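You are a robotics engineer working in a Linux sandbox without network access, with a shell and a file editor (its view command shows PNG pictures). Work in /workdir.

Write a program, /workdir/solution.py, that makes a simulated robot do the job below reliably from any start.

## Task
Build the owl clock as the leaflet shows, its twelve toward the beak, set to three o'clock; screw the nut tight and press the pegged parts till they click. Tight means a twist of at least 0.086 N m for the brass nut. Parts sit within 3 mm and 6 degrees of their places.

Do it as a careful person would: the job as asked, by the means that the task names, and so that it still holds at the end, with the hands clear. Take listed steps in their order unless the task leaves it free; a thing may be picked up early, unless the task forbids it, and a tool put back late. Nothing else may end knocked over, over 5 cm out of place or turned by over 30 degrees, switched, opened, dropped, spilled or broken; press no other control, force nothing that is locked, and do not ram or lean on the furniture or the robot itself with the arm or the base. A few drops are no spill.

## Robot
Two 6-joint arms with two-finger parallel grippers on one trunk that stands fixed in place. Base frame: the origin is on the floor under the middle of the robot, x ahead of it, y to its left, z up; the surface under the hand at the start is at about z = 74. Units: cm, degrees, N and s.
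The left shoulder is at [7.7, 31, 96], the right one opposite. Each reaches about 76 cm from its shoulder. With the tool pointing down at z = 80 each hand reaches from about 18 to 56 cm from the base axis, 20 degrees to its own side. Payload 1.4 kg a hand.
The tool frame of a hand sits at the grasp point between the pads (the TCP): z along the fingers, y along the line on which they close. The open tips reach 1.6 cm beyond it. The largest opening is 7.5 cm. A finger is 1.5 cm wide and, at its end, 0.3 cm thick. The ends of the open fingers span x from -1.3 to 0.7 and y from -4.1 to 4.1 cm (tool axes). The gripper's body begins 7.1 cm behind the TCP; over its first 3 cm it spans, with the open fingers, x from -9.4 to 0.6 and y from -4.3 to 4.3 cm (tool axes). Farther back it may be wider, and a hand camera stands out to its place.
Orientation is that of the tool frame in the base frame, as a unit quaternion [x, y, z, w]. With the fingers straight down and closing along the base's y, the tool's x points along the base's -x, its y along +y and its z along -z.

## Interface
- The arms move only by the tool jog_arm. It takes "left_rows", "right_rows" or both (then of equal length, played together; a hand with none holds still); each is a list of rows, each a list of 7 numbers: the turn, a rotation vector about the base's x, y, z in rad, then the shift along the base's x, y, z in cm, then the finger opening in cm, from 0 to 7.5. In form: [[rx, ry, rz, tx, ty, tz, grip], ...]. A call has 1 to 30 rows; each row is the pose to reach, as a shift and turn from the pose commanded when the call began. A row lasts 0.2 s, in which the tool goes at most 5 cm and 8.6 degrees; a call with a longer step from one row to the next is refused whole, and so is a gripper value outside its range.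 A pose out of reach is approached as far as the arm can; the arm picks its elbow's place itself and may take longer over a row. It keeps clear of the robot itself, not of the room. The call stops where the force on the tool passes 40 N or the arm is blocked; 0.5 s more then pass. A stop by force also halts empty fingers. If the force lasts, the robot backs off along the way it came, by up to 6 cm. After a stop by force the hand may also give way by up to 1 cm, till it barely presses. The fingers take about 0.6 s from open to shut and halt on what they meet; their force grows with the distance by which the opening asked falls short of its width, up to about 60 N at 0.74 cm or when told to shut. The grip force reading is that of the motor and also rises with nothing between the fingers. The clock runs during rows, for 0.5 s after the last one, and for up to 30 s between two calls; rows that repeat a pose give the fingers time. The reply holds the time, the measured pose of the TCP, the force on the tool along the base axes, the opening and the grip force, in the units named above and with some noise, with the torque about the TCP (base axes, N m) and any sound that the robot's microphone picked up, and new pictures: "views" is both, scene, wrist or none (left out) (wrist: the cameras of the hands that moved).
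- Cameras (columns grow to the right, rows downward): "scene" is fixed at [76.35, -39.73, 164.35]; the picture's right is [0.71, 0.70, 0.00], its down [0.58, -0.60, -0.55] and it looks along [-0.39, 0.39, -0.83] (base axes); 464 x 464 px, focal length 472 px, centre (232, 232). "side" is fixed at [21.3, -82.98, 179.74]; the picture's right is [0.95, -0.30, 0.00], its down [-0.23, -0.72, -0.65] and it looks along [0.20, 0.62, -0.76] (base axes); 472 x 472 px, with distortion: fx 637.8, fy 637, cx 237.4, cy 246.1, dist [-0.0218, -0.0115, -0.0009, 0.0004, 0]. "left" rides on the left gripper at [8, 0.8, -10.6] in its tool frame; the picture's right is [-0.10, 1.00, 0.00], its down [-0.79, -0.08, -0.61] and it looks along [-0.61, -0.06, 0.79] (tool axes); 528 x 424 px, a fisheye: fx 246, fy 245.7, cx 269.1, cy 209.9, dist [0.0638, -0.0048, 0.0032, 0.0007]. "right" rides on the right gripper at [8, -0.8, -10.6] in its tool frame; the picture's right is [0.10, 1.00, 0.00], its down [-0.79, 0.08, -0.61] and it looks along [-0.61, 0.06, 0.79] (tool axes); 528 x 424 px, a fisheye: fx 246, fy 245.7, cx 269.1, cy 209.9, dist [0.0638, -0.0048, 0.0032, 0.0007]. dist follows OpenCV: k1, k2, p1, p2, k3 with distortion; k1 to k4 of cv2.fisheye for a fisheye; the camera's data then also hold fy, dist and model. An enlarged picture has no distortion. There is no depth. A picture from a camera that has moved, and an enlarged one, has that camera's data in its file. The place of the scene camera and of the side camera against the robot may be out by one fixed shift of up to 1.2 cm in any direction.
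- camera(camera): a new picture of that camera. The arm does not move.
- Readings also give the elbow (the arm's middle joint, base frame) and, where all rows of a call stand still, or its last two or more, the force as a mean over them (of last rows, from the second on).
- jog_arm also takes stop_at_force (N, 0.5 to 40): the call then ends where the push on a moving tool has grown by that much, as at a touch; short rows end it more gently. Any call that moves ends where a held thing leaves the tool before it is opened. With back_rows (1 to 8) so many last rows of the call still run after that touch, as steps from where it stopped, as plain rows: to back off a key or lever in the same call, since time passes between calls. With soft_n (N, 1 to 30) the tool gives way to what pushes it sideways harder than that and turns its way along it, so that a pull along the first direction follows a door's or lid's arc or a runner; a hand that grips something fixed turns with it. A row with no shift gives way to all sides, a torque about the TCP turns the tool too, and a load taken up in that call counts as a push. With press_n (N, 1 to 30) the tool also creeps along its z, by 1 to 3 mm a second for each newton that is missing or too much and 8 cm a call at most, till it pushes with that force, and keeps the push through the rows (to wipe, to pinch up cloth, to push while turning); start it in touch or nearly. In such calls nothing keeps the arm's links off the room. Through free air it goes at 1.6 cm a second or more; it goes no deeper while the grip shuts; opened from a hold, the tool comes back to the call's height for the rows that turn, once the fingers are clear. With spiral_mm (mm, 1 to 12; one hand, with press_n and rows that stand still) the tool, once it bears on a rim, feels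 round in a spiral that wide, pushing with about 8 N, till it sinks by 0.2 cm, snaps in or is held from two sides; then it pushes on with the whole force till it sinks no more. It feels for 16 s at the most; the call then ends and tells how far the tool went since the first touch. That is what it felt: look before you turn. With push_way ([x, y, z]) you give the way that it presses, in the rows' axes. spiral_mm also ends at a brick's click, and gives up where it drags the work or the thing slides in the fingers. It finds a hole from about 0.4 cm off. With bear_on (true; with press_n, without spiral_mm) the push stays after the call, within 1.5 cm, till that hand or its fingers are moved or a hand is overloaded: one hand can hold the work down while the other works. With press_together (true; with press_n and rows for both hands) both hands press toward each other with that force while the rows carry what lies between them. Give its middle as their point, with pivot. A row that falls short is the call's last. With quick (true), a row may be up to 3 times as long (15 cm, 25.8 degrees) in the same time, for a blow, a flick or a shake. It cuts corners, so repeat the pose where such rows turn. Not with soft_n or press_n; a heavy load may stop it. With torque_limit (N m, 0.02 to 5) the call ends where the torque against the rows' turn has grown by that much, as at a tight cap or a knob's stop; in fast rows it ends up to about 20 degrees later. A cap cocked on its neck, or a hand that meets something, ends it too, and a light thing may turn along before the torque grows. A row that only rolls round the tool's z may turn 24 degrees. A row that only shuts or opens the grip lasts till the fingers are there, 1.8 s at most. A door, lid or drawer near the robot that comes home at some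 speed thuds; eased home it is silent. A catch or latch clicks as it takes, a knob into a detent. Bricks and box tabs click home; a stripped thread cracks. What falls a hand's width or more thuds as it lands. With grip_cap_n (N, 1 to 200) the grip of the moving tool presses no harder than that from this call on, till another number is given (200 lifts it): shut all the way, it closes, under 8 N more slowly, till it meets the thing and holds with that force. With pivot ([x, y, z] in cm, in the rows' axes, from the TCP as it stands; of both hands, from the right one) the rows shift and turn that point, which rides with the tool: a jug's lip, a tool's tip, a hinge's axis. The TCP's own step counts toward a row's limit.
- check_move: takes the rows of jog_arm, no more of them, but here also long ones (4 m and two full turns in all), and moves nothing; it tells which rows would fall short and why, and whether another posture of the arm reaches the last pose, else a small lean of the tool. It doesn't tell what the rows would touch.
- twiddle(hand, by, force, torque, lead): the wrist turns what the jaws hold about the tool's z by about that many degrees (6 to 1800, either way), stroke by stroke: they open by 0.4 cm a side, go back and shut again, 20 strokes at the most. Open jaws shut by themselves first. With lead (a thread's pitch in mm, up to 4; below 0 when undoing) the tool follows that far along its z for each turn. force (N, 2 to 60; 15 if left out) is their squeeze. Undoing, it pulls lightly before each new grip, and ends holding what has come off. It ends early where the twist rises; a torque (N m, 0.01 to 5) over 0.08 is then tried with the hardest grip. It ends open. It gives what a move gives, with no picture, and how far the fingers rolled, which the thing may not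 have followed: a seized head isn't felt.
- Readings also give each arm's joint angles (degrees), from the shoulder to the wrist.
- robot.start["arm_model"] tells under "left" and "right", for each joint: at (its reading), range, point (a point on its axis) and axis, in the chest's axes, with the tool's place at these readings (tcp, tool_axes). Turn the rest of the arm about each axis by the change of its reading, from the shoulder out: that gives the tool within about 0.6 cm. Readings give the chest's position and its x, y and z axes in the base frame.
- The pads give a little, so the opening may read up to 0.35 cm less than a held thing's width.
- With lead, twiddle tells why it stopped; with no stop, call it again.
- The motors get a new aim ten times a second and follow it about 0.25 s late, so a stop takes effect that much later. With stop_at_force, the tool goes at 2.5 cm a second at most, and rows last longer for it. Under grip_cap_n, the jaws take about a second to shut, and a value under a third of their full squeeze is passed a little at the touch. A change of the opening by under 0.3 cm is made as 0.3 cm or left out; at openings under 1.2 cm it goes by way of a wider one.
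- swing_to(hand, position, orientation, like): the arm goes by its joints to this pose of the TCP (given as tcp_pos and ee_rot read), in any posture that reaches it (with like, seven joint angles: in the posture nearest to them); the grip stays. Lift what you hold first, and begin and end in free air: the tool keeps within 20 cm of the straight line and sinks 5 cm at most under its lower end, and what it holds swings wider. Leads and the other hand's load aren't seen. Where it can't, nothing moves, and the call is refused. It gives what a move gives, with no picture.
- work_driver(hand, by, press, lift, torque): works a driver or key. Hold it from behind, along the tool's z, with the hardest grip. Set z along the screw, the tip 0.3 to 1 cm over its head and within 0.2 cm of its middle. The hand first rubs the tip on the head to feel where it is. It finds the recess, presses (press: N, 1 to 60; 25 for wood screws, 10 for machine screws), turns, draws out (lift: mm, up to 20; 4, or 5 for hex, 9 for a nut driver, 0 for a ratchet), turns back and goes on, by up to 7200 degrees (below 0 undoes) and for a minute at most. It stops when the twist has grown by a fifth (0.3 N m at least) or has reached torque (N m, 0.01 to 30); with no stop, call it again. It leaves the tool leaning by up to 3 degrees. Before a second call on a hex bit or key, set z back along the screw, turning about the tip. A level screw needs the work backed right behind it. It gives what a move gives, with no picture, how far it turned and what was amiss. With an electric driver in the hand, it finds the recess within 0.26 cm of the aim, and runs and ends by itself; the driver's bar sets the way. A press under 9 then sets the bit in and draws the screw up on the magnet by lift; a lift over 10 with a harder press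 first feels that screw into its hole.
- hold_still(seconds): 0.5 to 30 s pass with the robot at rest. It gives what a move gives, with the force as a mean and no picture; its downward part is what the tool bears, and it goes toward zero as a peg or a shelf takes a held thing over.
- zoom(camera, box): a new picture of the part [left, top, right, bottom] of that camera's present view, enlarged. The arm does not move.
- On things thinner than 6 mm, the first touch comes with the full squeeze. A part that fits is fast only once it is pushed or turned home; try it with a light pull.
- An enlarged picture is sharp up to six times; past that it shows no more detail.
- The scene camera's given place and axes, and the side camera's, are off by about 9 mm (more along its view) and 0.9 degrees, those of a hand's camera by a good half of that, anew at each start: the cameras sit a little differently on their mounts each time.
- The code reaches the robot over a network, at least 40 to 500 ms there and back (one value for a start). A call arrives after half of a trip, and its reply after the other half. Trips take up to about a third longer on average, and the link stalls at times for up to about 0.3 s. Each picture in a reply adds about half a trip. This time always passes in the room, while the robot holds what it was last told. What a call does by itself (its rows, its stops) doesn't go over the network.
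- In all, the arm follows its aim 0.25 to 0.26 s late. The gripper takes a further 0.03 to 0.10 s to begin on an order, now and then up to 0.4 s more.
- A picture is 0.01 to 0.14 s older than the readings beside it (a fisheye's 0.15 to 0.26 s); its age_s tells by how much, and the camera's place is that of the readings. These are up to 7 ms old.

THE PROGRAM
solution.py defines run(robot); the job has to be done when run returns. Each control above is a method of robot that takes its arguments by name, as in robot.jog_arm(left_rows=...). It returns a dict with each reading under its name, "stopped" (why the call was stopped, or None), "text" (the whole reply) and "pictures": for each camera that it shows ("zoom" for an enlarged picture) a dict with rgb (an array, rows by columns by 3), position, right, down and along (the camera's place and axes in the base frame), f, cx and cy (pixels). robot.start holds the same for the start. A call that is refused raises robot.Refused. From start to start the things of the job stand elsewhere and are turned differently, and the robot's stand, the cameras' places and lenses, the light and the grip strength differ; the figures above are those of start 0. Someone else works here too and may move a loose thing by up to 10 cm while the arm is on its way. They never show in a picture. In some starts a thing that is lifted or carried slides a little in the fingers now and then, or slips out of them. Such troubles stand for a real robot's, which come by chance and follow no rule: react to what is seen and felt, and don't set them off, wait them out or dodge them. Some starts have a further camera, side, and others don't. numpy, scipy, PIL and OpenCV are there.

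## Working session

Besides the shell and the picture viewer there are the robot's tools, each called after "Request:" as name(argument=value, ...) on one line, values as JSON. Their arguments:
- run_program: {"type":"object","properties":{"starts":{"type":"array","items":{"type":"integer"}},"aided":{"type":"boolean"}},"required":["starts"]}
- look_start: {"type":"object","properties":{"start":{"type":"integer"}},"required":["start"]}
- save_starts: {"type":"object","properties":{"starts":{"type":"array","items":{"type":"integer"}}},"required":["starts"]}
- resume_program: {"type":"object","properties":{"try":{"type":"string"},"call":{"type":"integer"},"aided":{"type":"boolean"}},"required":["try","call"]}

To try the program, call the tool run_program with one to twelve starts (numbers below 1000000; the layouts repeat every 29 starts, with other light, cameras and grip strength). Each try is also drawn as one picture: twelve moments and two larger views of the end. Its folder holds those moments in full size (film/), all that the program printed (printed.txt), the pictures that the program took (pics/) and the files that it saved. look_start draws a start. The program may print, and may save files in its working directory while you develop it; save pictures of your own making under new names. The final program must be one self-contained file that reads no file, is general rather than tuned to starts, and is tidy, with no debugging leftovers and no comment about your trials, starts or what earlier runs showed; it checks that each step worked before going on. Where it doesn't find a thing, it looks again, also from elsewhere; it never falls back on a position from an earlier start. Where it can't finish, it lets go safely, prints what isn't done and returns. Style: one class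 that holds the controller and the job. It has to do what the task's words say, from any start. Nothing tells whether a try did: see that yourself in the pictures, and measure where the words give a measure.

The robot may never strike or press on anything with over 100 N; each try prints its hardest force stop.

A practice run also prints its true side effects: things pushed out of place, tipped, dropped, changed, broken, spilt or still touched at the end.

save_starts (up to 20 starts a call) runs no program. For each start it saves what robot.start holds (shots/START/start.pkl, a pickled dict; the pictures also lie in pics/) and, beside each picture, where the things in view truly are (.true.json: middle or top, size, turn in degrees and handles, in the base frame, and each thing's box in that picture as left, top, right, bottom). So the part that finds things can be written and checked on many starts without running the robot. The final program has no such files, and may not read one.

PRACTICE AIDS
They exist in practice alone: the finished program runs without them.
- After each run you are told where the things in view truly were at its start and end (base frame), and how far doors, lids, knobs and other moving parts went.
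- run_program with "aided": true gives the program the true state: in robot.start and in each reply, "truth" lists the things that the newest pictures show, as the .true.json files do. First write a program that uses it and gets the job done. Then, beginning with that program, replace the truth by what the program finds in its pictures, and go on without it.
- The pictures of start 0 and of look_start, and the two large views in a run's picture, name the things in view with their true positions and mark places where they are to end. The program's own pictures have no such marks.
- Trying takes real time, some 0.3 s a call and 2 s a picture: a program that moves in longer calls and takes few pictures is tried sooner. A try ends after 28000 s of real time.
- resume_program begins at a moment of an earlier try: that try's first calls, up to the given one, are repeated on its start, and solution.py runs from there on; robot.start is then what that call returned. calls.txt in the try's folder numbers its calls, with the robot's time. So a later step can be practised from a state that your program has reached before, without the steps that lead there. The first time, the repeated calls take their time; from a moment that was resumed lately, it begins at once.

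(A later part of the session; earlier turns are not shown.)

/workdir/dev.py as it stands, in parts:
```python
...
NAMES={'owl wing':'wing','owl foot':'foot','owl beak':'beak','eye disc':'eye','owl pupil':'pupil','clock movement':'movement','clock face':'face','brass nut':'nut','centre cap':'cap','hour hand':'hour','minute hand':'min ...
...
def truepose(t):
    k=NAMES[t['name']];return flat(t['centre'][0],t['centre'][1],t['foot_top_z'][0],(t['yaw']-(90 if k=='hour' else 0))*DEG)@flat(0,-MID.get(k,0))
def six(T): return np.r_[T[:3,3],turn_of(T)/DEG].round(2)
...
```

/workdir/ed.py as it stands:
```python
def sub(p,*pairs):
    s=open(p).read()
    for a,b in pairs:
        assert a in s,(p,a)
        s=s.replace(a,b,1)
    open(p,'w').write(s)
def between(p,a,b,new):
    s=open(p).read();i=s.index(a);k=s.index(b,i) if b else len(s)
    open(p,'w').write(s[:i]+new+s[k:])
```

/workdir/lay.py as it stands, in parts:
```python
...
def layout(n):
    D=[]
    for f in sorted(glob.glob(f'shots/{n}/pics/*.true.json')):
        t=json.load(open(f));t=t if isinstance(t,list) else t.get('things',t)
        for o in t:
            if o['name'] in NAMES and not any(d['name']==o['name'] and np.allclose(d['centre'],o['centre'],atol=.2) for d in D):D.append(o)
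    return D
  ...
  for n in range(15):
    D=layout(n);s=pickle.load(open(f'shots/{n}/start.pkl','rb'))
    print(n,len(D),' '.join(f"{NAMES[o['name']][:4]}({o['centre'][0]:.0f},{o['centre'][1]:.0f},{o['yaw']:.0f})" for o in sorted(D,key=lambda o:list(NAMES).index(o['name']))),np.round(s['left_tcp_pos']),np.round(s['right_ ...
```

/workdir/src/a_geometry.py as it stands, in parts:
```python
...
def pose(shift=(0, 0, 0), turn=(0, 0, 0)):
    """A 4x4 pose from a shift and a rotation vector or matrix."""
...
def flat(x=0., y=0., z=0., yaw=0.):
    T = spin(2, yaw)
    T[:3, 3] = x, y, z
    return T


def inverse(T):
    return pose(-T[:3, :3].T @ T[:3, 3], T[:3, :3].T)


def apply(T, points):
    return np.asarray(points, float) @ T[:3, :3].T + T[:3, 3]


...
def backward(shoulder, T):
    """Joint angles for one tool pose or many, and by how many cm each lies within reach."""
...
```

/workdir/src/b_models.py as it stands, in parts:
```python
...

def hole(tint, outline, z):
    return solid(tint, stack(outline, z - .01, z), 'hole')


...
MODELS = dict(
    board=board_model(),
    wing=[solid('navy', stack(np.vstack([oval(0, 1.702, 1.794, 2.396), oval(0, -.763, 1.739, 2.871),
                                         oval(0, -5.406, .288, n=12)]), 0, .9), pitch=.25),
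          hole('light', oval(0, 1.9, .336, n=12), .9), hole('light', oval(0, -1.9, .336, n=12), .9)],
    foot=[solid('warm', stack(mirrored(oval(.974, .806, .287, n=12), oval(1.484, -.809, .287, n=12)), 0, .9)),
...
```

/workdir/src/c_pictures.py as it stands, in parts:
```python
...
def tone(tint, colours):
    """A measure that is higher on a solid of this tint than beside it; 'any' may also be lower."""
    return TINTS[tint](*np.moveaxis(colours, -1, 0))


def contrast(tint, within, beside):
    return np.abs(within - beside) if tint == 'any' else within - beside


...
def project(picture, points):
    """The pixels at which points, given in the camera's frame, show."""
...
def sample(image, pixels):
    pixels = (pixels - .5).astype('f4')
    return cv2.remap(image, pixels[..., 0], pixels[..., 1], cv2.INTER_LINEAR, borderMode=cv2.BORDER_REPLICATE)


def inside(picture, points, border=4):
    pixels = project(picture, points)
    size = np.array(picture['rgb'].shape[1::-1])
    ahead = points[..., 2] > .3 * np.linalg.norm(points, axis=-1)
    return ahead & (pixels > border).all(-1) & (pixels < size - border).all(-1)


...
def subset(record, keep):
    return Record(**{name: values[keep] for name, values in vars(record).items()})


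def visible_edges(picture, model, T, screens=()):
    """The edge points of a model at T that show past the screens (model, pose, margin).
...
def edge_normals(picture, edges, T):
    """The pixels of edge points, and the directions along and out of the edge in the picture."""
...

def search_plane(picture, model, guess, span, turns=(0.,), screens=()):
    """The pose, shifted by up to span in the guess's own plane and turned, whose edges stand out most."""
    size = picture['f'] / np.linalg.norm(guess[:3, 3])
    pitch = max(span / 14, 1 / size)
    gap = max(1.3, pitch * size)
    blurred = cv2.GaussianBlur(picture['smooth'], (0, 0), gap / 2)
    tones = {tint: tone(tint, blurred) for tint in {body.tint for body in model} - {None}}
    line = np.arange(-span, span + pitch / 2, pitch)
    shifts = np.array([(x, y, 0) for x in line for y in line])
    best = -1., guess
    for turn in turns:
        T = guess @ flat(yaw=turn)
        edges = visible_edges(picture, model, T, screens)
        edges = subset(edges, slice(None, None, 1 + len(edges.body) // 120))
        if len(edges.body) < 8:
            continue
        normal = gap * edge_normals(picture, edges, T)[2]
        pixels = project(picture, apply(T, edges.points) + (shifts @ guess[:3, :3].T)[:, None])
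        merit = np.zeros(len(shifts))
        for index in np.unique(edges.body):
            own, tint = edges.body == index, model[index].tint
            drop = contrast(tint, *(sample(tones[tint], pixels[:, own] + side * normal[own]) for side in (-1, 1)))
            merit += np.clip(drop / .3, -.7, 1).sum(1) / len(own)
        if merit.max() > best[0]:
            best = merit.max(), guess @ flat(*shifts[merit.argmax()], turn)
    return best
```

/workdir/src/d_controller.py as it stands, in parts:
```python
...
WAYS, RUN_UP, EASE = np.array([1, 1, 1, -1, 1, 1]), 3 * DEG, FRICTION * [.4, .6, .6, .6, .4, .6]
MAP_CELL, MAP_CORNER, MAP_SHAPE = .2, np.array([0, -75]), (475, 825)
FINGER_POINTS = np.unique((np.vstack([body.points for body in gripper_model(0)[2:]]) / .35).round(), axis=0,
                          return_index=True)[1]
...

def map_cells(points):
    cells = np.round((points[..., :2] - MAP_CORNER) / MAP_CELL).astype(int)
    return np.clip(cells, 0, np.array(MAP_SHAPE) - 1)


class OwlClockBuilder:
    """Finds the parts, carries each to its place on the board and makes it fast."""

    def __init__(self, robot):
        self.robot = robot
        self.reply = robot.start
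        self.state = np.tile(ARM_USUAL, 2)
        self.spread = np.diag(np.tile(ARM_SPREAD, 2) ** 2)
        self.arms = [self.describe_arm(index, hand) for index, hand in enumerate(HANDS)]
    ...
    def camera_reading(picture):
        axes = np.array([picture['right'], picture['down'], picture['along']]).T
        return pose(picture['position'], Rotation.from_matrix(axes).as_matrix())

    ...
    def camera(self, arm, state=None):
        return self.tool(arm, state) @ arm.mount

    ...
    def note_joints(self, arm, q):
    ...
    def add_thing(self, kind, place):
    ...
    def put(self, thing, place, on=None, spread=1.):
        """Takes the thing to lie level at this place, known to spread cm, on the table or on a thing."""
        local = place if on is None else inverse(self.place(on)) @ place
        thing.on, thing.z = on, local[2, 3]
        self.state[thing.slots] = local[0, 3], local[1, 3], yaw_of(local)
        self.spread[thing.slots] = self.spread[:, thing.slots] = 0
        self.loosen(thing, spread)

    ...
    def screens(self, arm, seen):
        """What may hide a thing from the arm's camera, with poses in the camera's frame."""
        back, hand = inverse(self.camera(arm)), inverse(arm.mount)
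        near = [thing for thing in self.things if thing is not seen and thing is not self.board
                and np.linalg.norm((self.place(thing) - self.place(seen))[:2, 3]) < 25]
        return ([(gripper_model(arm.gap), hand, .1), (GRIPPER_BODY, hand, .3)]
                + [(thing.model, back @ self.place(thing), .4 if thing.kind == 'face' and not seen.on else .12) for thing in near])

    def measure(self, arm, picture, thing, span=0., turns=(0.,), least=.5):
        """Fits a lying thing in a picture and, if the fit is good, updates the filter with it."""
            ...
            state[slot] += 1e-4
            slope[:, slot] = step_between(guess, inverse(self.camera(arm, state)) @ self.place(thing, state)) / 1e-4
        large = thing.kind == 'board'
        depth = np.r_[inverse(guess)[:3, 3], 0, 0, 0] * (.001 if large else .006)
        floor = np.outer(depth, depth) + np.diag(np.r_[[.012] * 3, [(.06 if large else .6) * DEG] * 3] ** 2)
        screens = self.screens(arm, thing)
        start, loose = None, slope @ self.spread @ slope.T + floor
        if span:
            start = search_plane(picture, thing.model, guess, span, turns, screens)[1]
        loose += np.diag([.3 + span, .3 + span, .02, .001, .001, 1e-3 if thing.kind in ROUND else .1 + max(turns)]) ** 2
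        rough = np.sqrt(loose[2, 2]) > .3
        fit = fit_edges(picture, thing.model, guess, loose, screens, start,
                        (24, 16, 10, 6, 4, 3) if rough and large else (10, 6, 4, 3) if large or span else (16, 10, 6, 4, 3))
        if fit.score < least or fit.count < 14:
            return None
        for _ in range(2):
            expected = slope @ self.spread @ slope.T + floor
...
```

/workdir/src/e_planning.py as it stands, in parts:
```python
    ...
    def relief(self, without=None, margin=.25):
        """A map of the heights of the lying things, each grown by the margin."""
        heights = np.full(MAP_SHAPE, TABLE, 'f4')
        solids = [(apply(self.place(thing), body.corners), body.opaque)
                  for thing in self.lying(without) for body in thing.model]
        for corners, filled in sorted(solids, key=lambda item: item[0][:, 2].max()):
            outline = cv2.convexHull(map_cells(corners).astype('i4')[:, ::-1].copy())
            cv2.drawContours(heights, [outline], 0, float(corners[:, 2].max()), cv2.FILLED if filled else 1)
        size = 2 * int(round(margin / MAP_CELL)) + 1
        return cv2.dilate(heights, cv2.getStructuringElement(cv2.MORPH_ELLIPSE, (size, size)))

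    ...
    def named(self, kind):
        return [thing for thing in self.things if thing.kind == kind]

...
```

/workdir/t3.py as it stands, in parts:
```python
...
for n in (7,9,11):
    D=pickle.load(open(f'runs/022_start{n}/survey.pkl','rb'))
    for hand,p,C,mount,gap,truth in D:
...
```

View /workdir/tmp/m.png

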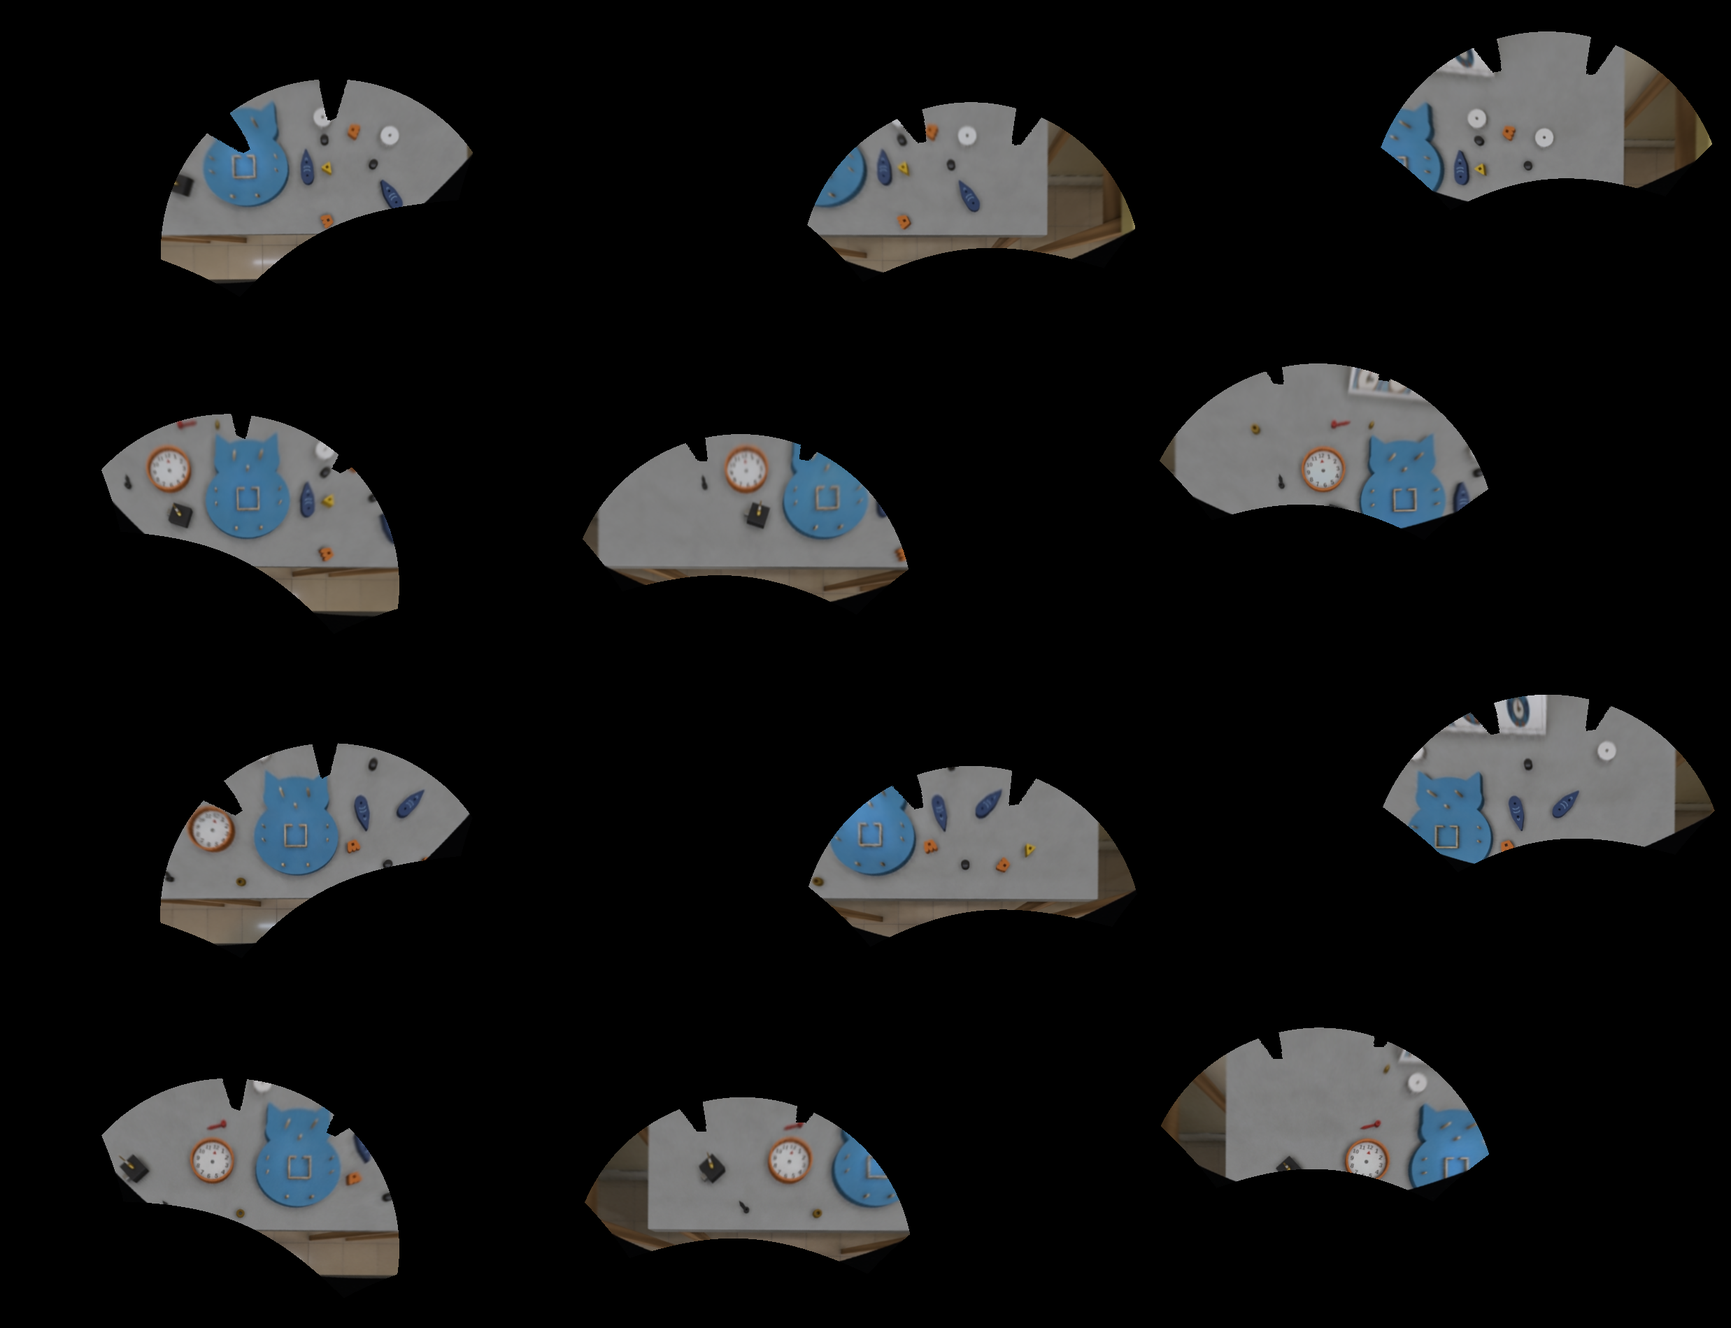

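```bash
cd /workdir && grep -E "turned|truth|step|retake" runs/021_start0/printed.txt | cut -c1-190 | head -90; grep -hE "dipped|plan " runs/018_start0/printed.txt runs/021_start0/printed.txt | cut -c1-120
```

```text
checkpoint step10 call 718
[750] turned 59.0 [   0.07    0.08    3.83   -0.97    0.24 -178.96] [ 3.8 -4.7  2.6] [-0.03, 0.11, 0.12]
[760] retake 0.82 [0.05 0.2  0.01] [-0.09  0.1   0.07 -0.25 -0.33 -0.17]
[761]    truth [([0.05, 0.0, 3.9, -179.0], 0)] [([-0.05, 0.02, 2.9, -1.0], 0)] [([0.04, 0.01, 1.3, -1.0], 0)] [-82.0]
[763] turned 219.35 [  0.09  -0.13   3.75  -0.21  -0.28 -38.38] [ 3.1 -2.9  2.1] [-0.05, 0.0, 0.1]
[772] retake 0.85 [-0.12  0.01  0.04] [ 0.12 -0.11  0.16 -0.09  0.08 -0.  ]
[773]    truth [([0.05, 0.0, 3.8, -39.0], 0)] [([-0.05, 0.02, 2.9, -1.0], 0)] [([0.05, 0.01, 1.3, 0.0], 0)] [-82.0]
[775] turned 219.64 [  0.11  -0.07   3.63  -0.34   0.16 101.76] [ 3.3 -3.3  1.8] [-0.01, 0.03, 0.09]
[784] retake 0.87 [0.04 0.12 0.09] [ 0.13  0.06  0.05  0.14 -0.01 -0.04]
[785]    truth [([0.05, 0.0, 3.7, 104.0], 0)] [([-0.05, 0.02, 2.9, -2.0], 0)] [([0.04, 0.01, 1.3, -1.0], 0)] [-82.0]
[787] turned 219.61 [   0.14   -0.17    3.52    0.34   -0.9  -118.03] [ 3.3 -4.3  1.8] [0.03, 0.03, 0.1]
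[796] retake 0.87 [-0.03 -0.13  0.14] [-0.   -0.02  0.03  0.06  0.16 -0.16]
[797]    truth [([0.05, 0.0, 3.7, -114.0], 0)] [([-0.05, 0.02, 2.9, -1.0], 0)] [([0.04, 0.01, 1.3, -1.0], 0)] [-82.0]
[799] turned 219.94 [ 0.17 -0.16  3.4  -0.59 -0.32 21.96] [ 3.9 -3.3  2.1] [0.0, 0.09, 0.1]
[808] retake 0.87 [-0.16  0.19  0.17] [-0.03 -0.14  0.04  0.29  0.12 -0.21]
[809]    truth [([0.05, 0.0, 3.6, 26.0], 1)] [([-0.05, 0.02, 2.9, -1.0], 0)] [([0.05, 0.01, 1.3, 0.0], 0)] [-82.0]
[811] turned 219.79 [  0.24  -0.15   3.29  -0.86   0.66 161.99] [ 2.3 -3.1  1.7] [0.04, 0.01, 0.03]
[820] retake None None [ 0.1   0.04  0.16 -0.21 -0.09  0.11]
[821]    truth [([0.05, 0.0, 3.6, 167.0], 0)] [([-0.05, 0.02, 2.9, -2.0], 0)] [([0.04, 0.01, 1.3, -1.0], 0)] [-82.0]
[822] turned 40.71 [  0.07  -0.18   3.26   0.27   1.11 121.15] [1.4 0.1 1.3] [-0.02, -0.08, -0.07]
[823]    truth [([0.05, 0.0, 3.6, 127.0], 1)] [([0.04, -0.09, 2.8, -7.0], 1)] [([0.04, 0.01, 1.3, -1.0], 1)] [-82.0]
[831] retake 0.87 [0.19 0.08 0.22] [ 0.08 -0.01  0.1  -0.15 -0.1   0.15]
[832]    truth [([0.05, 0.0, 3.6, 127.0], 0)] [([0.16, 0.09, 2.9, -7.0], 0)] [([0.05, 0.01, 1.3, 0.0], 0)] [-82.0]
[833] turned 112.14 [ 0.1   0.15  3.19 -0.09 -0.2   9.14] [-0.1  1.7  2.5] [-0.02, 0.0, -0.07]
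[834]    truth [([0.05, 0.0, 3.5, 15.0], 0)] [([0.05, 0.0, 2.9, -22.0], 0)] [([0.03, 0.01, 1.3, -2.0], 0)] [-82.0]
[843] retake None None [ 0.08 -0.05  0.07 -0.05  0.02  0.07]
[844]    truth [([0.05, 0.0, 3.5, 16.0], 1)] [([0.15, -0.01, 2.9, -20.0], 1)] [([0.05, 0.01, 1.3, 0.0], 1)] [-82.0]
[846] turned 219.29 [ -0.03  -0.01   3.13   0.83   0.35 149.6 ] [ 5.1 -3.2  1.7] [0.05, 0.08, 0.07]
[855] retake 0.87 [-0.03  0.01  0.28] [ 0.08  0.01 -0.06  0.04 -0.04  0.25]
[856]    truth [([0.05, 0.0, 3.5, 167.0], 0)] [([0.05, 0.0, 2.9, -21.0], 0)] [([0.05, 0.01, 1.3, 0.0], 0)] [-82.0]
[858] turned 219.01 [  0.11  -0.17   3.12  -0.19  -0.89 -69.49] [ 3.3 -4.3  2.1] [0.07, 0.02, 0.16]
[867] retake None None [ 0.    0.17  0.09 -0.22 -0.02 -0.14]
[868]    truth [([0.05, 0.0, 3.4, -43.0], 0)] [([-0.05, 0.02, 2.9, -31.0], 0)] [([0.05, 0.01, 1.3, 0.0], 0)] [-82.0]
[870] turned 219.59 [ 0.16 -0.04  3.13  0.09  0.04 70.67] [ 4.5 -2.4  1.6] [-0.06, 0.05, 0.09]
[880] retake 0.87 [-0.09  0.1   0.19] [ 0.12  0.03  0.03 -0.12  0.01  0.2 ]
[881]    truth [([0.05, 0.0, 3.4, 105.0], 0)] [([0.07, 0.1, 2.9, -45.0], 0)] [([0.05, 0.01, 1.3, 0.0], 0)] [-82.0]
[883] turned 219.25 [   0.14   -0.26    3.14    0.25   -1.1  -148.86] [ 2.6 -4.6  2. ] [0.14, 0.03, 0.18]
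[892] retake 0.89 [ 0.06 -0.28  0.13] [ 0.23  0.08 -0.03  0.12 -0.02  0.22]
[893]    truth [([-0.05, 0.02, 3.3, -105.0], 0)] [([-0.03, 0.12, 2.9, -51.0], 0)] [([-0.05, 0.03, 1.3, 0.0], 0)] [-82.0]
[894] turned 13.11 [  -0.24    0.21    3.13   -1.1     0.25 -161.98] [ 1.2 -0.4  1.3] [0.01, -0.06, -0.02]
[895]    truth [([0.05, 0.0, 3.3, -111.0], 0)] [([0.07, 0.1, 2.9, -51.0], 0)] [([0.05, 0.01, 1.3, 0.0], 0)] [-82.0]
[904] retake 0.84 [-0.11  0.34  0.08] [ 0.05 -0.07 -0.04  0.07  0.1  -0.07]
[905]    truth [([0.05, 0.0, 3.3, -110.0], 0)] [([0.07, 0.1, 2.9, -51.0], 0)] [([0.05, 0.01, 1.3, 0.0], 0)] [-82.0]
[908] step 5.47 [-5.35  0.71  5.88] [-0.02, -0.02, 0.13] -0.9
[908]    truth [([0.05, 0.0, 3.3, -116.0], 0)] [([0.07, 0.1, 2.9, -53.0], 0)] [([0.03, 0.01, 1.3, -2.0], 0)] [-82.0]
[910] step 5.47 [-5.01  2.57  6.6 ] [-0.08, 0.03, 0.19] -1.34
[910]    truth [([0.05, 0.0, 3.3, -121.0], 0)] [([0.07, 0.1, 2.9, -53.0], 0)] [([0.03, 0.01, 1.3, -2.0], 0)] [-82.0]
[912] step 4.86 [-6.54  0.69  6.72] [-0.01, -0.11, 0.23] -1.78
[912]    truth [([0.05, 0.0, 3.3, -126.0], 1)] [([0.07, 0.1, 2.8, -53.0], 1)] [([0.03, 0.01, 1.3, -2.0], 1)] [-82.0]
[914] step 4.78 [-5.73  1.76  6.98] [-0.01, -0.08, 0.33] -1.76
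[914]    truth [([0.05, 0.0, 3.3, -129.0], 1)] [([0.07, 0.1, 2.8, -53.0], 1)] [([0.03, 0.01, 1.3, -2.0], 1)] [-82.0]
[916] step 5.43 [-5.36  1.82  6.96] [0.02, -0.01, 0.1] -1.17
[916]    truth [([0.05, 0.0, 3.3, -135.0], 1)] [([0.07, 0.1, 2.8, -53.0], 1)] [([0.03, 0.01, 1.3, -2.0], 1)] [-82.0]
[918] step 4.85 [-5.91  2.64  6.69] [-0.09, -0.13, 0.24] -1.63
[918]    truth [([0.05, 0.0, 3.3, -138.0], 1)] [([0.07, 0.1, 2.8, -53.0], 1)] [([0.03, 0.01, 1.3, -2.0], 1)] [-82.0]
[920] step 5.22 [-4.51  2.16  6.11] [0.01, 0.01, 0.17] -1.24
[920]    truth [([0.05, 0.0, 3.3, -143.0], 1)] [([0.07, 0.1, 2.7, -53.0], 1)] [([0.03, 0.01, 1.2, -2.0], 1)] [-82.0]
[922] step 5.04 [-5.68  3.16  6.03] [-0.02, -0.05, 0.13] -1.52
[922]    truth [([0.05, 0.0, 3.3, -148.0], 2)] [([0.07, 0.1, 2.7, -53.0], 2)] [([0.03, 0.01, 1.2, -2.0], 1)] [-82.0]
[924] step 5.01 [-5.68  2.31  5.79] [-0.02, 0.0, 0.2] -1.46
[924]    truth [([0.05, 0.0, 3.3, -153.0], 1)] [([0.07, 0.1, 2.7, -53.0], 1)] [([0.03, 0.01, 1.2, -2.0], 1)] [-82.0]
[926] step 4.76 [-5.7   3.05  6.38] [-0.03, -0.01, 0.19] -1.73
[926]    truth [([0.05, 0.0, 3.3, -158.0], 2)] [([0.07, 0.1, 2.7, -53.0], 2)] [([0.03, 0.01, 1.2, -2.0], 2)] [-82.0]
[928] step 4.8 [-3.9   1.29  6.36] [-0.02, 0.02, 0.2] -1.68
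[928]    truth [([0.05, 0.0, 3.3, -163.0], 2)] [([0.07, 0.1, 2.7, -53.0], 2)] [([0.03, 0.01, 1.2, -2.0], 2)] [-82.0]
[930] step 4.81 [-6.14  2.26  6.04] [-0.04, 0.01, 0.22] -1.59
[930]    truth [([0.05, 0.0, 3.3, -168.0], 2)] [([0.07, 0.1, 2.7, -53.0], 2)] [([0.03, 0.01, 1.2, -2.0], 2)] [-82.0]
[932] step 4.54 [-5.94  2.54  6.22] [0.03, -0.07, 0.22] -1.87
[932]    truth [([0.05, 0.0, 3.3, -172.0], 2)] [([0.07, 0.1, 2.7, -53.0], 2)] [([0.03, 0.01, 1.2, -2.0], 2)] [-82.0]
[934] step 4.69 [-4.5   2.7   6.65] [-0.03, 0.04, 0.2] -1.78
[934]    truth [([0.05, 0.0, 3.3, -176.0], 2)] [([0.07, 0.1, 2.7, -53.0], 2)] [([0.03, 0.01, 1.2, -2.0], 2)] [-82.0]
checkpoint step11 call 940
checkpoint step12 call 1010
checkpoint step13 call 1067
checkpoint step14 call 1187
[50] plan wing right 90.0 8.0 0.09 None
[82] dipped [ 0.03  0.07  0.59  0.68 -0.62  0.04]
[91] plan wing right 90.0 24.0 3.89 [ 36.  -6.  74.   0.   0. -40.]
[109] plan wing left 90.0 8.0 0.09 None
[133] dipped [ 0.08 -0.03  0.8  -0.43 -1.27 -0.1 ]
[143] plan foot right 180.0 8.0 0.09 None
[172] dipped [ 0.06  0.08  0.69  0.76 -0.46 -0.18]
[182] plan foot right 0.0 24.0 3.66 [ 54. -20.  74.   0.   0. 100.]
[198] plan foot right 180.0 8.0 0.09 None
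[231] dipped [ 0.    0.1   0.54  0.76 -0.6  -0.14]
[240] plan beak right 64.3 0.0 3.52 [ 36. -10.  74.   0.   0. -40.]
[256] plan beak left 64.3 8.0 0.09 None
[283] dipped [-0.   -0.08  0.54 -0.25 -0.91  0.47]
[292] plan eye left 315.0 0.0 1.07 None
[330] dipped [ 0.23 -0.16  0.04 -0.48 -0.72 -0.  ]
[353] dipped [ 0.09 -0.12  0.07 -0.42 -0.78 -0.  ]
[386] dipped [-0.01 -0.01  0.41  0.97 -0.78  0.02]
[398] plan eye left 105.0 16.0 3.01 None
[441] dipped [-0.23 -0.03  0.04 -0.12 -0.44  0.05]
[457] dipped [-0.11  0.    0.52 -0.11 -0.69  0.02]
[469] plan pupil left 105.0 39.0 4.71 [ 54.  26.  74.   0.   0. 180.]
[485] plan pupil left 75.0 8.0 0.09 None
[528] dipped [-0.05  0.01  0.3  -0.29 -0.6   0.05]
[537] plan pupil right 255.0 39.0 4.72 [42. -4. 74.  0.  0. 60.]
[554] plan pupil left 0.0 8.0 0.09 None
[594] dipped [ 0.06  0.07  0.06 -0.17 -0.7   0.04]
[621] dipped [ 0.12 -0.01  0.07 -0.54 -0.76  0.09]
[643] dipped [-0.03 -0.02  0.54 -0.46 -0.74  0.14]
[655] plan movement left 90.0 8.0 0.09 None
[683] dipped [ 0.08 -0.02  0.52 -0.57 -1.05 -0.18]
[690] plan face left 90.0 8.0 0.09 None
[710] dipped [ 0.21 -0.06  0.52 -0.79 -1.23 -0.18]
[718] plan nut left 120.0 0.0 0.25 None
[746] dipped [ 0.23 -0.14  0.44 -0.88 -1.18 -0.07]
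[940] plan hour left 240.0 32.0 6.02 [  54.   28.   74.   -0.   -0. -160.]
[959] plan hour left 90.0 8.0 1.59 None
[991] dipped [ 0.05  0.04  0.41 -0.59 -0.96  0.07]
[1010] plan minute left 60.0 8.0 0.66 None
[1033] dipped [ 0.07 -0.01  0.09 -0.1  -0.42 -0.15]
[1041] dipped [ 0.08 -0.03  0.1  -0.37 -0.63 -0.1 ]
[1051] dipped [-0.05 -0.03  0.66 -0.68 -0.55 -0.23]
[1067] plan cap left 90.0 8.0 0.09 None
[1094] dipped [ 0.01  0.01 -0.01 -0.47 -0.65 -0.14]
[1102] dipped [ 0.09  0.05  0.02 -0.53 -0.78 -0.05]
[1114] dipped [ 0.    0.07  0.01 -0.55 -0.45  0.15]
[1128] dipped [-0.06  0.1  -0.01 -0.39 -0.4  -0.02]
[1148] dipped [-0.01 -0.01 -0.06 -0.4  -0.68  0.02]
[1158] dipped [-0.    0.09 -0.06 -0.37 -0.53 -0.01]
[1174] dipped [ 0.09  0.04  0.39 -0.3  -0.8   0.01]
```

```bash
cd /workdir && cp -r src tmp/src_021 && python3 - <<'EOF'
from ed import *
# search over arbitrary guesses
between('src/c_pictures.py','def search_plane(',None,'''def search_plane(picture, model, guess, span, turns=(0.,), screens=()):
    """The pose, shifted by up to span in the guess's own plane and turned, whose edges stand out most."""
    size = picture['f'] / np.linalg.norm(guess[:3, 3])
    pitch = max(span / 14, 1 / size)
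    gap = max(1.3, pitch * size)
    blurred = cv2.GaussianBlur(picture['smooth'], (0, 0), gap / 2)
    tones = {tint: tone(tint, blurred) for tint in {body.tint for body in model} - {None}}
    line = np.arange(-span, span + pitch / 2, pitch)
    shifts = np.array([(x, y, 0) for x in line for y in line])
    middle = flat(*middle_of(model))
    best = -1., guess
    for turn in turns:
        T = guess @ middle @ flat(yaw=turn) @ inverse(middle)
        edges = visible_edges(picture, model, T, screens)
        edges = subset(edges, slice(None, None, 1 + len(edges.body) // 120))
        if len(edges.body) < 8:
            continue
        normal = gap * edge_normals(picture, edges, T)[2]
        pixels = project(picture, apply(T, edges.points) + (shifts @ guess[:3, :3].T)[:, None])
        merit = np.zeros(len(shifts))
        for index in np.unique(edges.body):
            own, tint = edges.body == index, model[index].tint
            drop = contrast(tint, *(sample(tones[tint], pixels[:, own] + side * normal[own]) for side in (-1, 1)))
            merit += np.clip(drop / .3, -.7, 1).sum(1) / len(own)
        if merit.max() > best[0]:
            best = merit.max(), pose(guess[:3, :3] @ shifts[merit.argmax()]) @ T
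    return best[1]


# ------------------------------------------------------------------ the table seen from above

MAP_CELL, MAP_CORNER, MAP_SHAPE = .2, np.array([0, -75]), (475, 825)
MAP_POINTS = np.dstack([*(np.indices(MAP_SHAPE) * MAP_CELL + MAP_CORNER[:, None, None]), np.full(MAP_SHAPE, TABLE + .5)])
LOOKS = dict(wing=('navy', 26), foot=('warm', 9), beak=('warm', 5), eye=('white', 21), pupil=('dark', 5.5),
             movement=('dark', 30), face=('warm', 120), nut=('warm', 5), hour=('dark', 4.5), minute=('warm', 5),
             cap=('warm', 1.7))


def map_cells(points):
    cells = np.round((points[..., :2] - MAP_CORNER) / MAP_CELL).astype(int)
    return np.clip(cells, 0, np.array(MAP_SHAPE) - 1)


def grown(mask, width):
    size = 2 * int(round(width / MAP_CELL)) + 1
    return cv2.dilate(mask, cv2.getStructuringElement(cv2.MORPH_ELLIPSE, (size, size)))


def covered(picture, screens):
    """The pixels that the screens take up."""
    mask = np.zeros(picture['rgb'].shape[:2], 'u1')
    for model, place, _ in screens:
        for body in model:
            points = apply(place, np.vstack([body.points, body.corners]))
            points = points[points[:, 2] > .5]
            if len(points) > 2:
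                cv2.fillConvexPoly(mask, cv2.convexHull(project(picture, points).astype('i4')), 255)
    return cv2.dilate(mask, np.ones((7, 7)))


def top_view(picture, camera, screens):
    """Maps of where the picture shows bare table and each colour of the things, past the screens."""
    points = apply(inverse(camera), MAP_POINTS)
    pixels = project(picture, points)
    shown = inside(picture, points) & (sample(covered(picture, screens), pixels) == 0)
    shown &= np.linalg.norm(points, axis=2) < 64
    colours = sample(picture['smooth'], pixels) + 5
    grey = shown & (np.ptp(colours, axis=2) < .3 * colours.max(2)) & (np.abs(MAP_POINTS[..., 0] - 48) < 20)
    table = usual = np.median(colours[grey], axis=0) if grey.any() else np.full(3, 150.)
    for limit in (.25, .15, .1):
        ratio = colours / table
        bare = (shown & (np.abs(ratio.mean(2) - 1) < limit) & (np.ptp(ratio, axis=2) < .1)).astype('f4')[::5, ::5, None]
        total = cv2.GaussianBlur(np.dstack([colours[::5, ::5] * bare, bare]), (0, 0), 4) + 1e-3 * np.r_[usual, 1]
        table = cv2.resize(total[..., :3] / total[..., 3:], MAP_SHAPE[::-1])
    r, g, b = np.moveaxis(colours / table - 1, -1, 0)
    masks = dict(shown=shown, bare=(np.abs(g) < .2) & (np.abs(r - b) < .13), blue=(b - r > .35) & (g > -.33),
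                 navy=(b - r > .14) & (g < -.33), dark=(g < -.36) & (np.abs(r - b) < .14),
                 white=np.minimum(r, b) > .21, warm=r - b > .2)
    return {name: (mask & shown).astype('u1') for name, mask in masks.items()}


def find_board(view):
    """The level pose at which the board's outline covers most blue and least bare table, or None."""
    gain = (view['blue'].astype('f4') - view['bare'])[::2, ::2]
    best = 120 / (2 * MAP_CELL) ** 2, None
    for yaw in np.arange(0, 360, 4) * DEG:
        outline = np.zeros((105, 105), 'f4')
        for plate in MODELS['board'][:4]:
            corners = apply(flat(yaw=yaw), plate.corners)[:, 1::-1] / (2 * MAP_CELL) + 52.5
            cv2.fillConvexPoly(outline, cv2.convexHull(corners.astype('i4')), 1.)
        _, merit, _, (column, row) = cv2.minMaxLoc(cv2.filter2D(gain, -1, outline, borderType=cv2.BORDER_CONSTANT))
        if merit > best[0]:
            best = merit, flat(*MAP_POINTS[2 * row, 2 * column, :2], TABLE, yaw)
    return best[1]


def find_blobs(view, ground):
    """Patches of one colour with ground all round: the middle of each and the kinds that it may be."""
    blobs = []
    for colour in ('navy', 'dark', 'white', 'warm'):
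        closed = cv2.morphologyEx(view[colour], cv2.MORPH_CLOSE, np.ones((3, 3)))
        for contour in cv2.findContours(closed, cv2.RETR_LIST, cv2.CHAIN_APPROX_NONE)[0]:
            area = (len(contour) / 2 - cv2.contourArea(contour, True)) * MAP_CELL ** 2
            kinds = [kind for kind, (own, usual) in LOOKS.items() if own == colour and .4 < area / usual < 2.4]
            if not kinds:
                continue
            low, high = np.maximum(contour.min(0)[0] - 8, 0), contour.max(0)[0] + 9
            window = slice(low[1], high[1]), slice(low[0], high[0])
            patch = cv2.drawContours(np.zeros_like(ground[window]), [contour - low], 0, 1, cv2.FILLED)
            ring = grown(patch, 1.4) > grown(patch, .7)
            shown = view['shown'][window][ring]
            if shown.mean() > .6 and ground[window][ring].sum() > .7 * shown.sum():
                blobs.append(Record(middle=MAP_POINTS[window][patch > 0].mean(0), kinds=kinds, area=area))
    return blobs


''')
sub('src/b_models.py',('def hole(','''def middle_of(model):
    corners = np.vstack([body.corners for body in model])[:, :2]
    return (corners.max(0) + corners.min(0)) / 2


def hole('''))
between('src/d_controller.py','def map_cells','class Owl','')
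sub('src/d_controller.py',("MAP_CELL, MAP_CORNER, MAP_SHAPE = .2, np.array([0, -75]), (475, 825)\n",""),
 ("turns, screens)[1]","turns, screens)"))
sub('src/e_planning.py',("""        size = 2 * int(round(margin / MAP_CELL)) + 1
        return cv2.dilate(heights, cv2.getStructuringElement(cv2.MORPH_ELLIPSE, (size, size)))""","        return grown(heights, margin)"))
EOF
cat > t4.py <<'EOF'
from dev import *
from mont import mont
from lay import layout
A={}
for n in (1,2,5,6,7,9,11,12):
    D=pickle.load(open(f'runs/022_start{n}/survey.pkl','rb'))
    j=OwlClockBuilder(Record(start=pickle.load(open(f'shots/{n}/start.pkl','rb'))))
    for t in layout(n):j.put(j.add_thing(NAMES[t['name']],truepose(t)),truepose(t),spread=.1)
    j.board=j.named('board')[0];seen=set();false=[]
    for hand,p,C,mount,gap,truth in [D[k] for k in(2,0,1,5,3,4)]:
        arm=j.arms[HANDS.index(hand)];arm.mount=mount;arm.gap=gap
        j.note_joints(arm,backward(arm.shoulder,j.camera_reading(p)@inverse(arm.given_mount))[0]);arm.pull*=0
        p=dict(p,smooth=cv2.GaussianBlur(p['rgb'].astype('f4'),(0,0),.7))
        f=j.measure(arm,p,j.board,5)
        v=top_view(p,j.camera(arm),j.screens(arm,j.board)[:2]);t0=time.time();B=find_board(v);t1=time.time()
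        print(None if B is None else six(inverse(j.place(j.board))@B)[[0,1,5]],end=' ')
        for b in find_blobs(v,v['bare']):
            t=min(j.things,key=lambda t:np.linalg.norm(apply(j.place(t),[*middle_of(t.model),0])[:2]-b.middle[:2]));d=np.linalg.norm(apply(j.place(t),[*middle_of(t.model),0])[:2]-b.middle[:2])
            if d<3 and t.kind in b.kinds:seen.add(id(t));A.setdefault(t.kind,[]).append((b.area,d))
            else:false.append((b.kinds[0],b.middle[:2].round().tolist(),round(b.area,1)))
    print('\n',n,'missed',[(t.kind,six(j.place(t))[:2]) for t in j.things if id(t) not in seen and t.kind!='board'],'false',false,round(t1-t0,2))
for k,v in A.items():print(k,len(v),np.min(v,0),np.median(v,0),np.max(v,0))
EOF
python3 t4.py
```

```text
[-0.46  0.59  0.04] [-0.46  0.59  0.32] [-0.47  0.6   0.5 ] [0.32 0.52 0.5 ] [0.72 0.49 0.27] [0.72 0.49 0.26] 
 1 missed [] false [] 0.7
[-0.7   0.55 -1.97] [-0.7   0.56 -1.69] [-1.1   0.56 -1.52] [ 0.1   0.56 -1.44] [ 0.5   0.57 -1.51] [ 0.5   0.57 -1.53] 
 2 missed [] false [('eye', [67.0, -15.0], 44.2), ('foot', [36.0, -24.0], 12.4)] 0.45
[-0.74  0.34 -0.79] [0.06 0.37 3.38] [-2.02  0.66 -2.1 ] [-0.1   0.19 -1.76] [ 0.51  0.54 -1.18] [ 0.13  0.53 -1.14] 
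 5 missed [] false [('eye', [73.0, 18.0], 22.2), ('eye', [74.0, 8.0], 33.0), ('eye', [20.0, 13.0], 13.2), ('eye', [73.0, 5.0], 16.7), ('eye', [30.0, -15.0], 21.2), ('pupil', [63.0, -7.0], 5.8)] 0.46
[-0.18  0.25  0.13] [-0.54  0.69  0.05] [-0.54  0.69  0.04] [ 0.22  0.21 -0.01] [0.65 0.56 0.14] [0.65 0.56 0.14] 
 6 missed [] false [] 0.5
[-0.62  0.47  0.15] [0.17 0.06 4.56] [-0.63  0.48  0.79] [0.17 0.46 0.76] [0.56 0.45 0.71] [0.56 0.45 0.72] 
 7 missed [] false [('eye', [77.0, 5.0], 13.2)] 0.51
[-0.29  0.36 -1.02] [-0.69  0.39 -0.85] [-0.69  0.39 -0.72] [ 0.1   0.34 -0.7 ] [ 0.5   0.31 -0.54] [ 0.9   0.29 -0.48] 
 9 missed [] false [('foot', [22.0, -49.0], 10.2)] 0.75
[-0.4   0.55 -2.03] [-0.8   0.56 -1.78] [-0.01  0.57  2.38] [ 0.38  0.57 -1.64] [ 0.39  0.17 -1.79] [ 0.38  0.57 -1.74] 
 11 missed [] false [] 0.46
[ 0.53  0.24 -0.93] [ 0.54  0.64 -1.29] [ 0.14  0.65 -1.32] [ 0.52 -0.56 -1.35] [ 0.52 -0.56 -1.44] [ 0.11 -0.95 -1.41] 
 12 missed [] false [] 0.63
wing 49 [13.4    0.144] [28.48   0.589] [33.32   2.644]
pupil 49 [4.24  0.024] [6.44  0.203] [8.24  2.178]
eye 43 [16.24   0.127] [21.04   0.514] [22.12   2.529]
foot 46 [8.4  0.04] [13.24   0.205] [16.8    2.645]
beak 24 [6.8   0.119] [8.92 0.44] [11.88  2.62]
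nut 20 [4.64  0.011] [5.6   0.165] [6.4   2.294]
cap 21 [1.56  0.011] [2.32  0.216] [2.64  2.157]
hour 19 [4.16  0.222] [5.28  0.596] [6.04  2.866]
movement 23 [17.08   0.478] [35.48   0.652] [39.6    2.182]
minute 25 [3.56  0.283] [6.96  0.548] [9.4   1.738]
face 22 [48.08   0.327] [141.3    0.52] [151.2     2.398]
```

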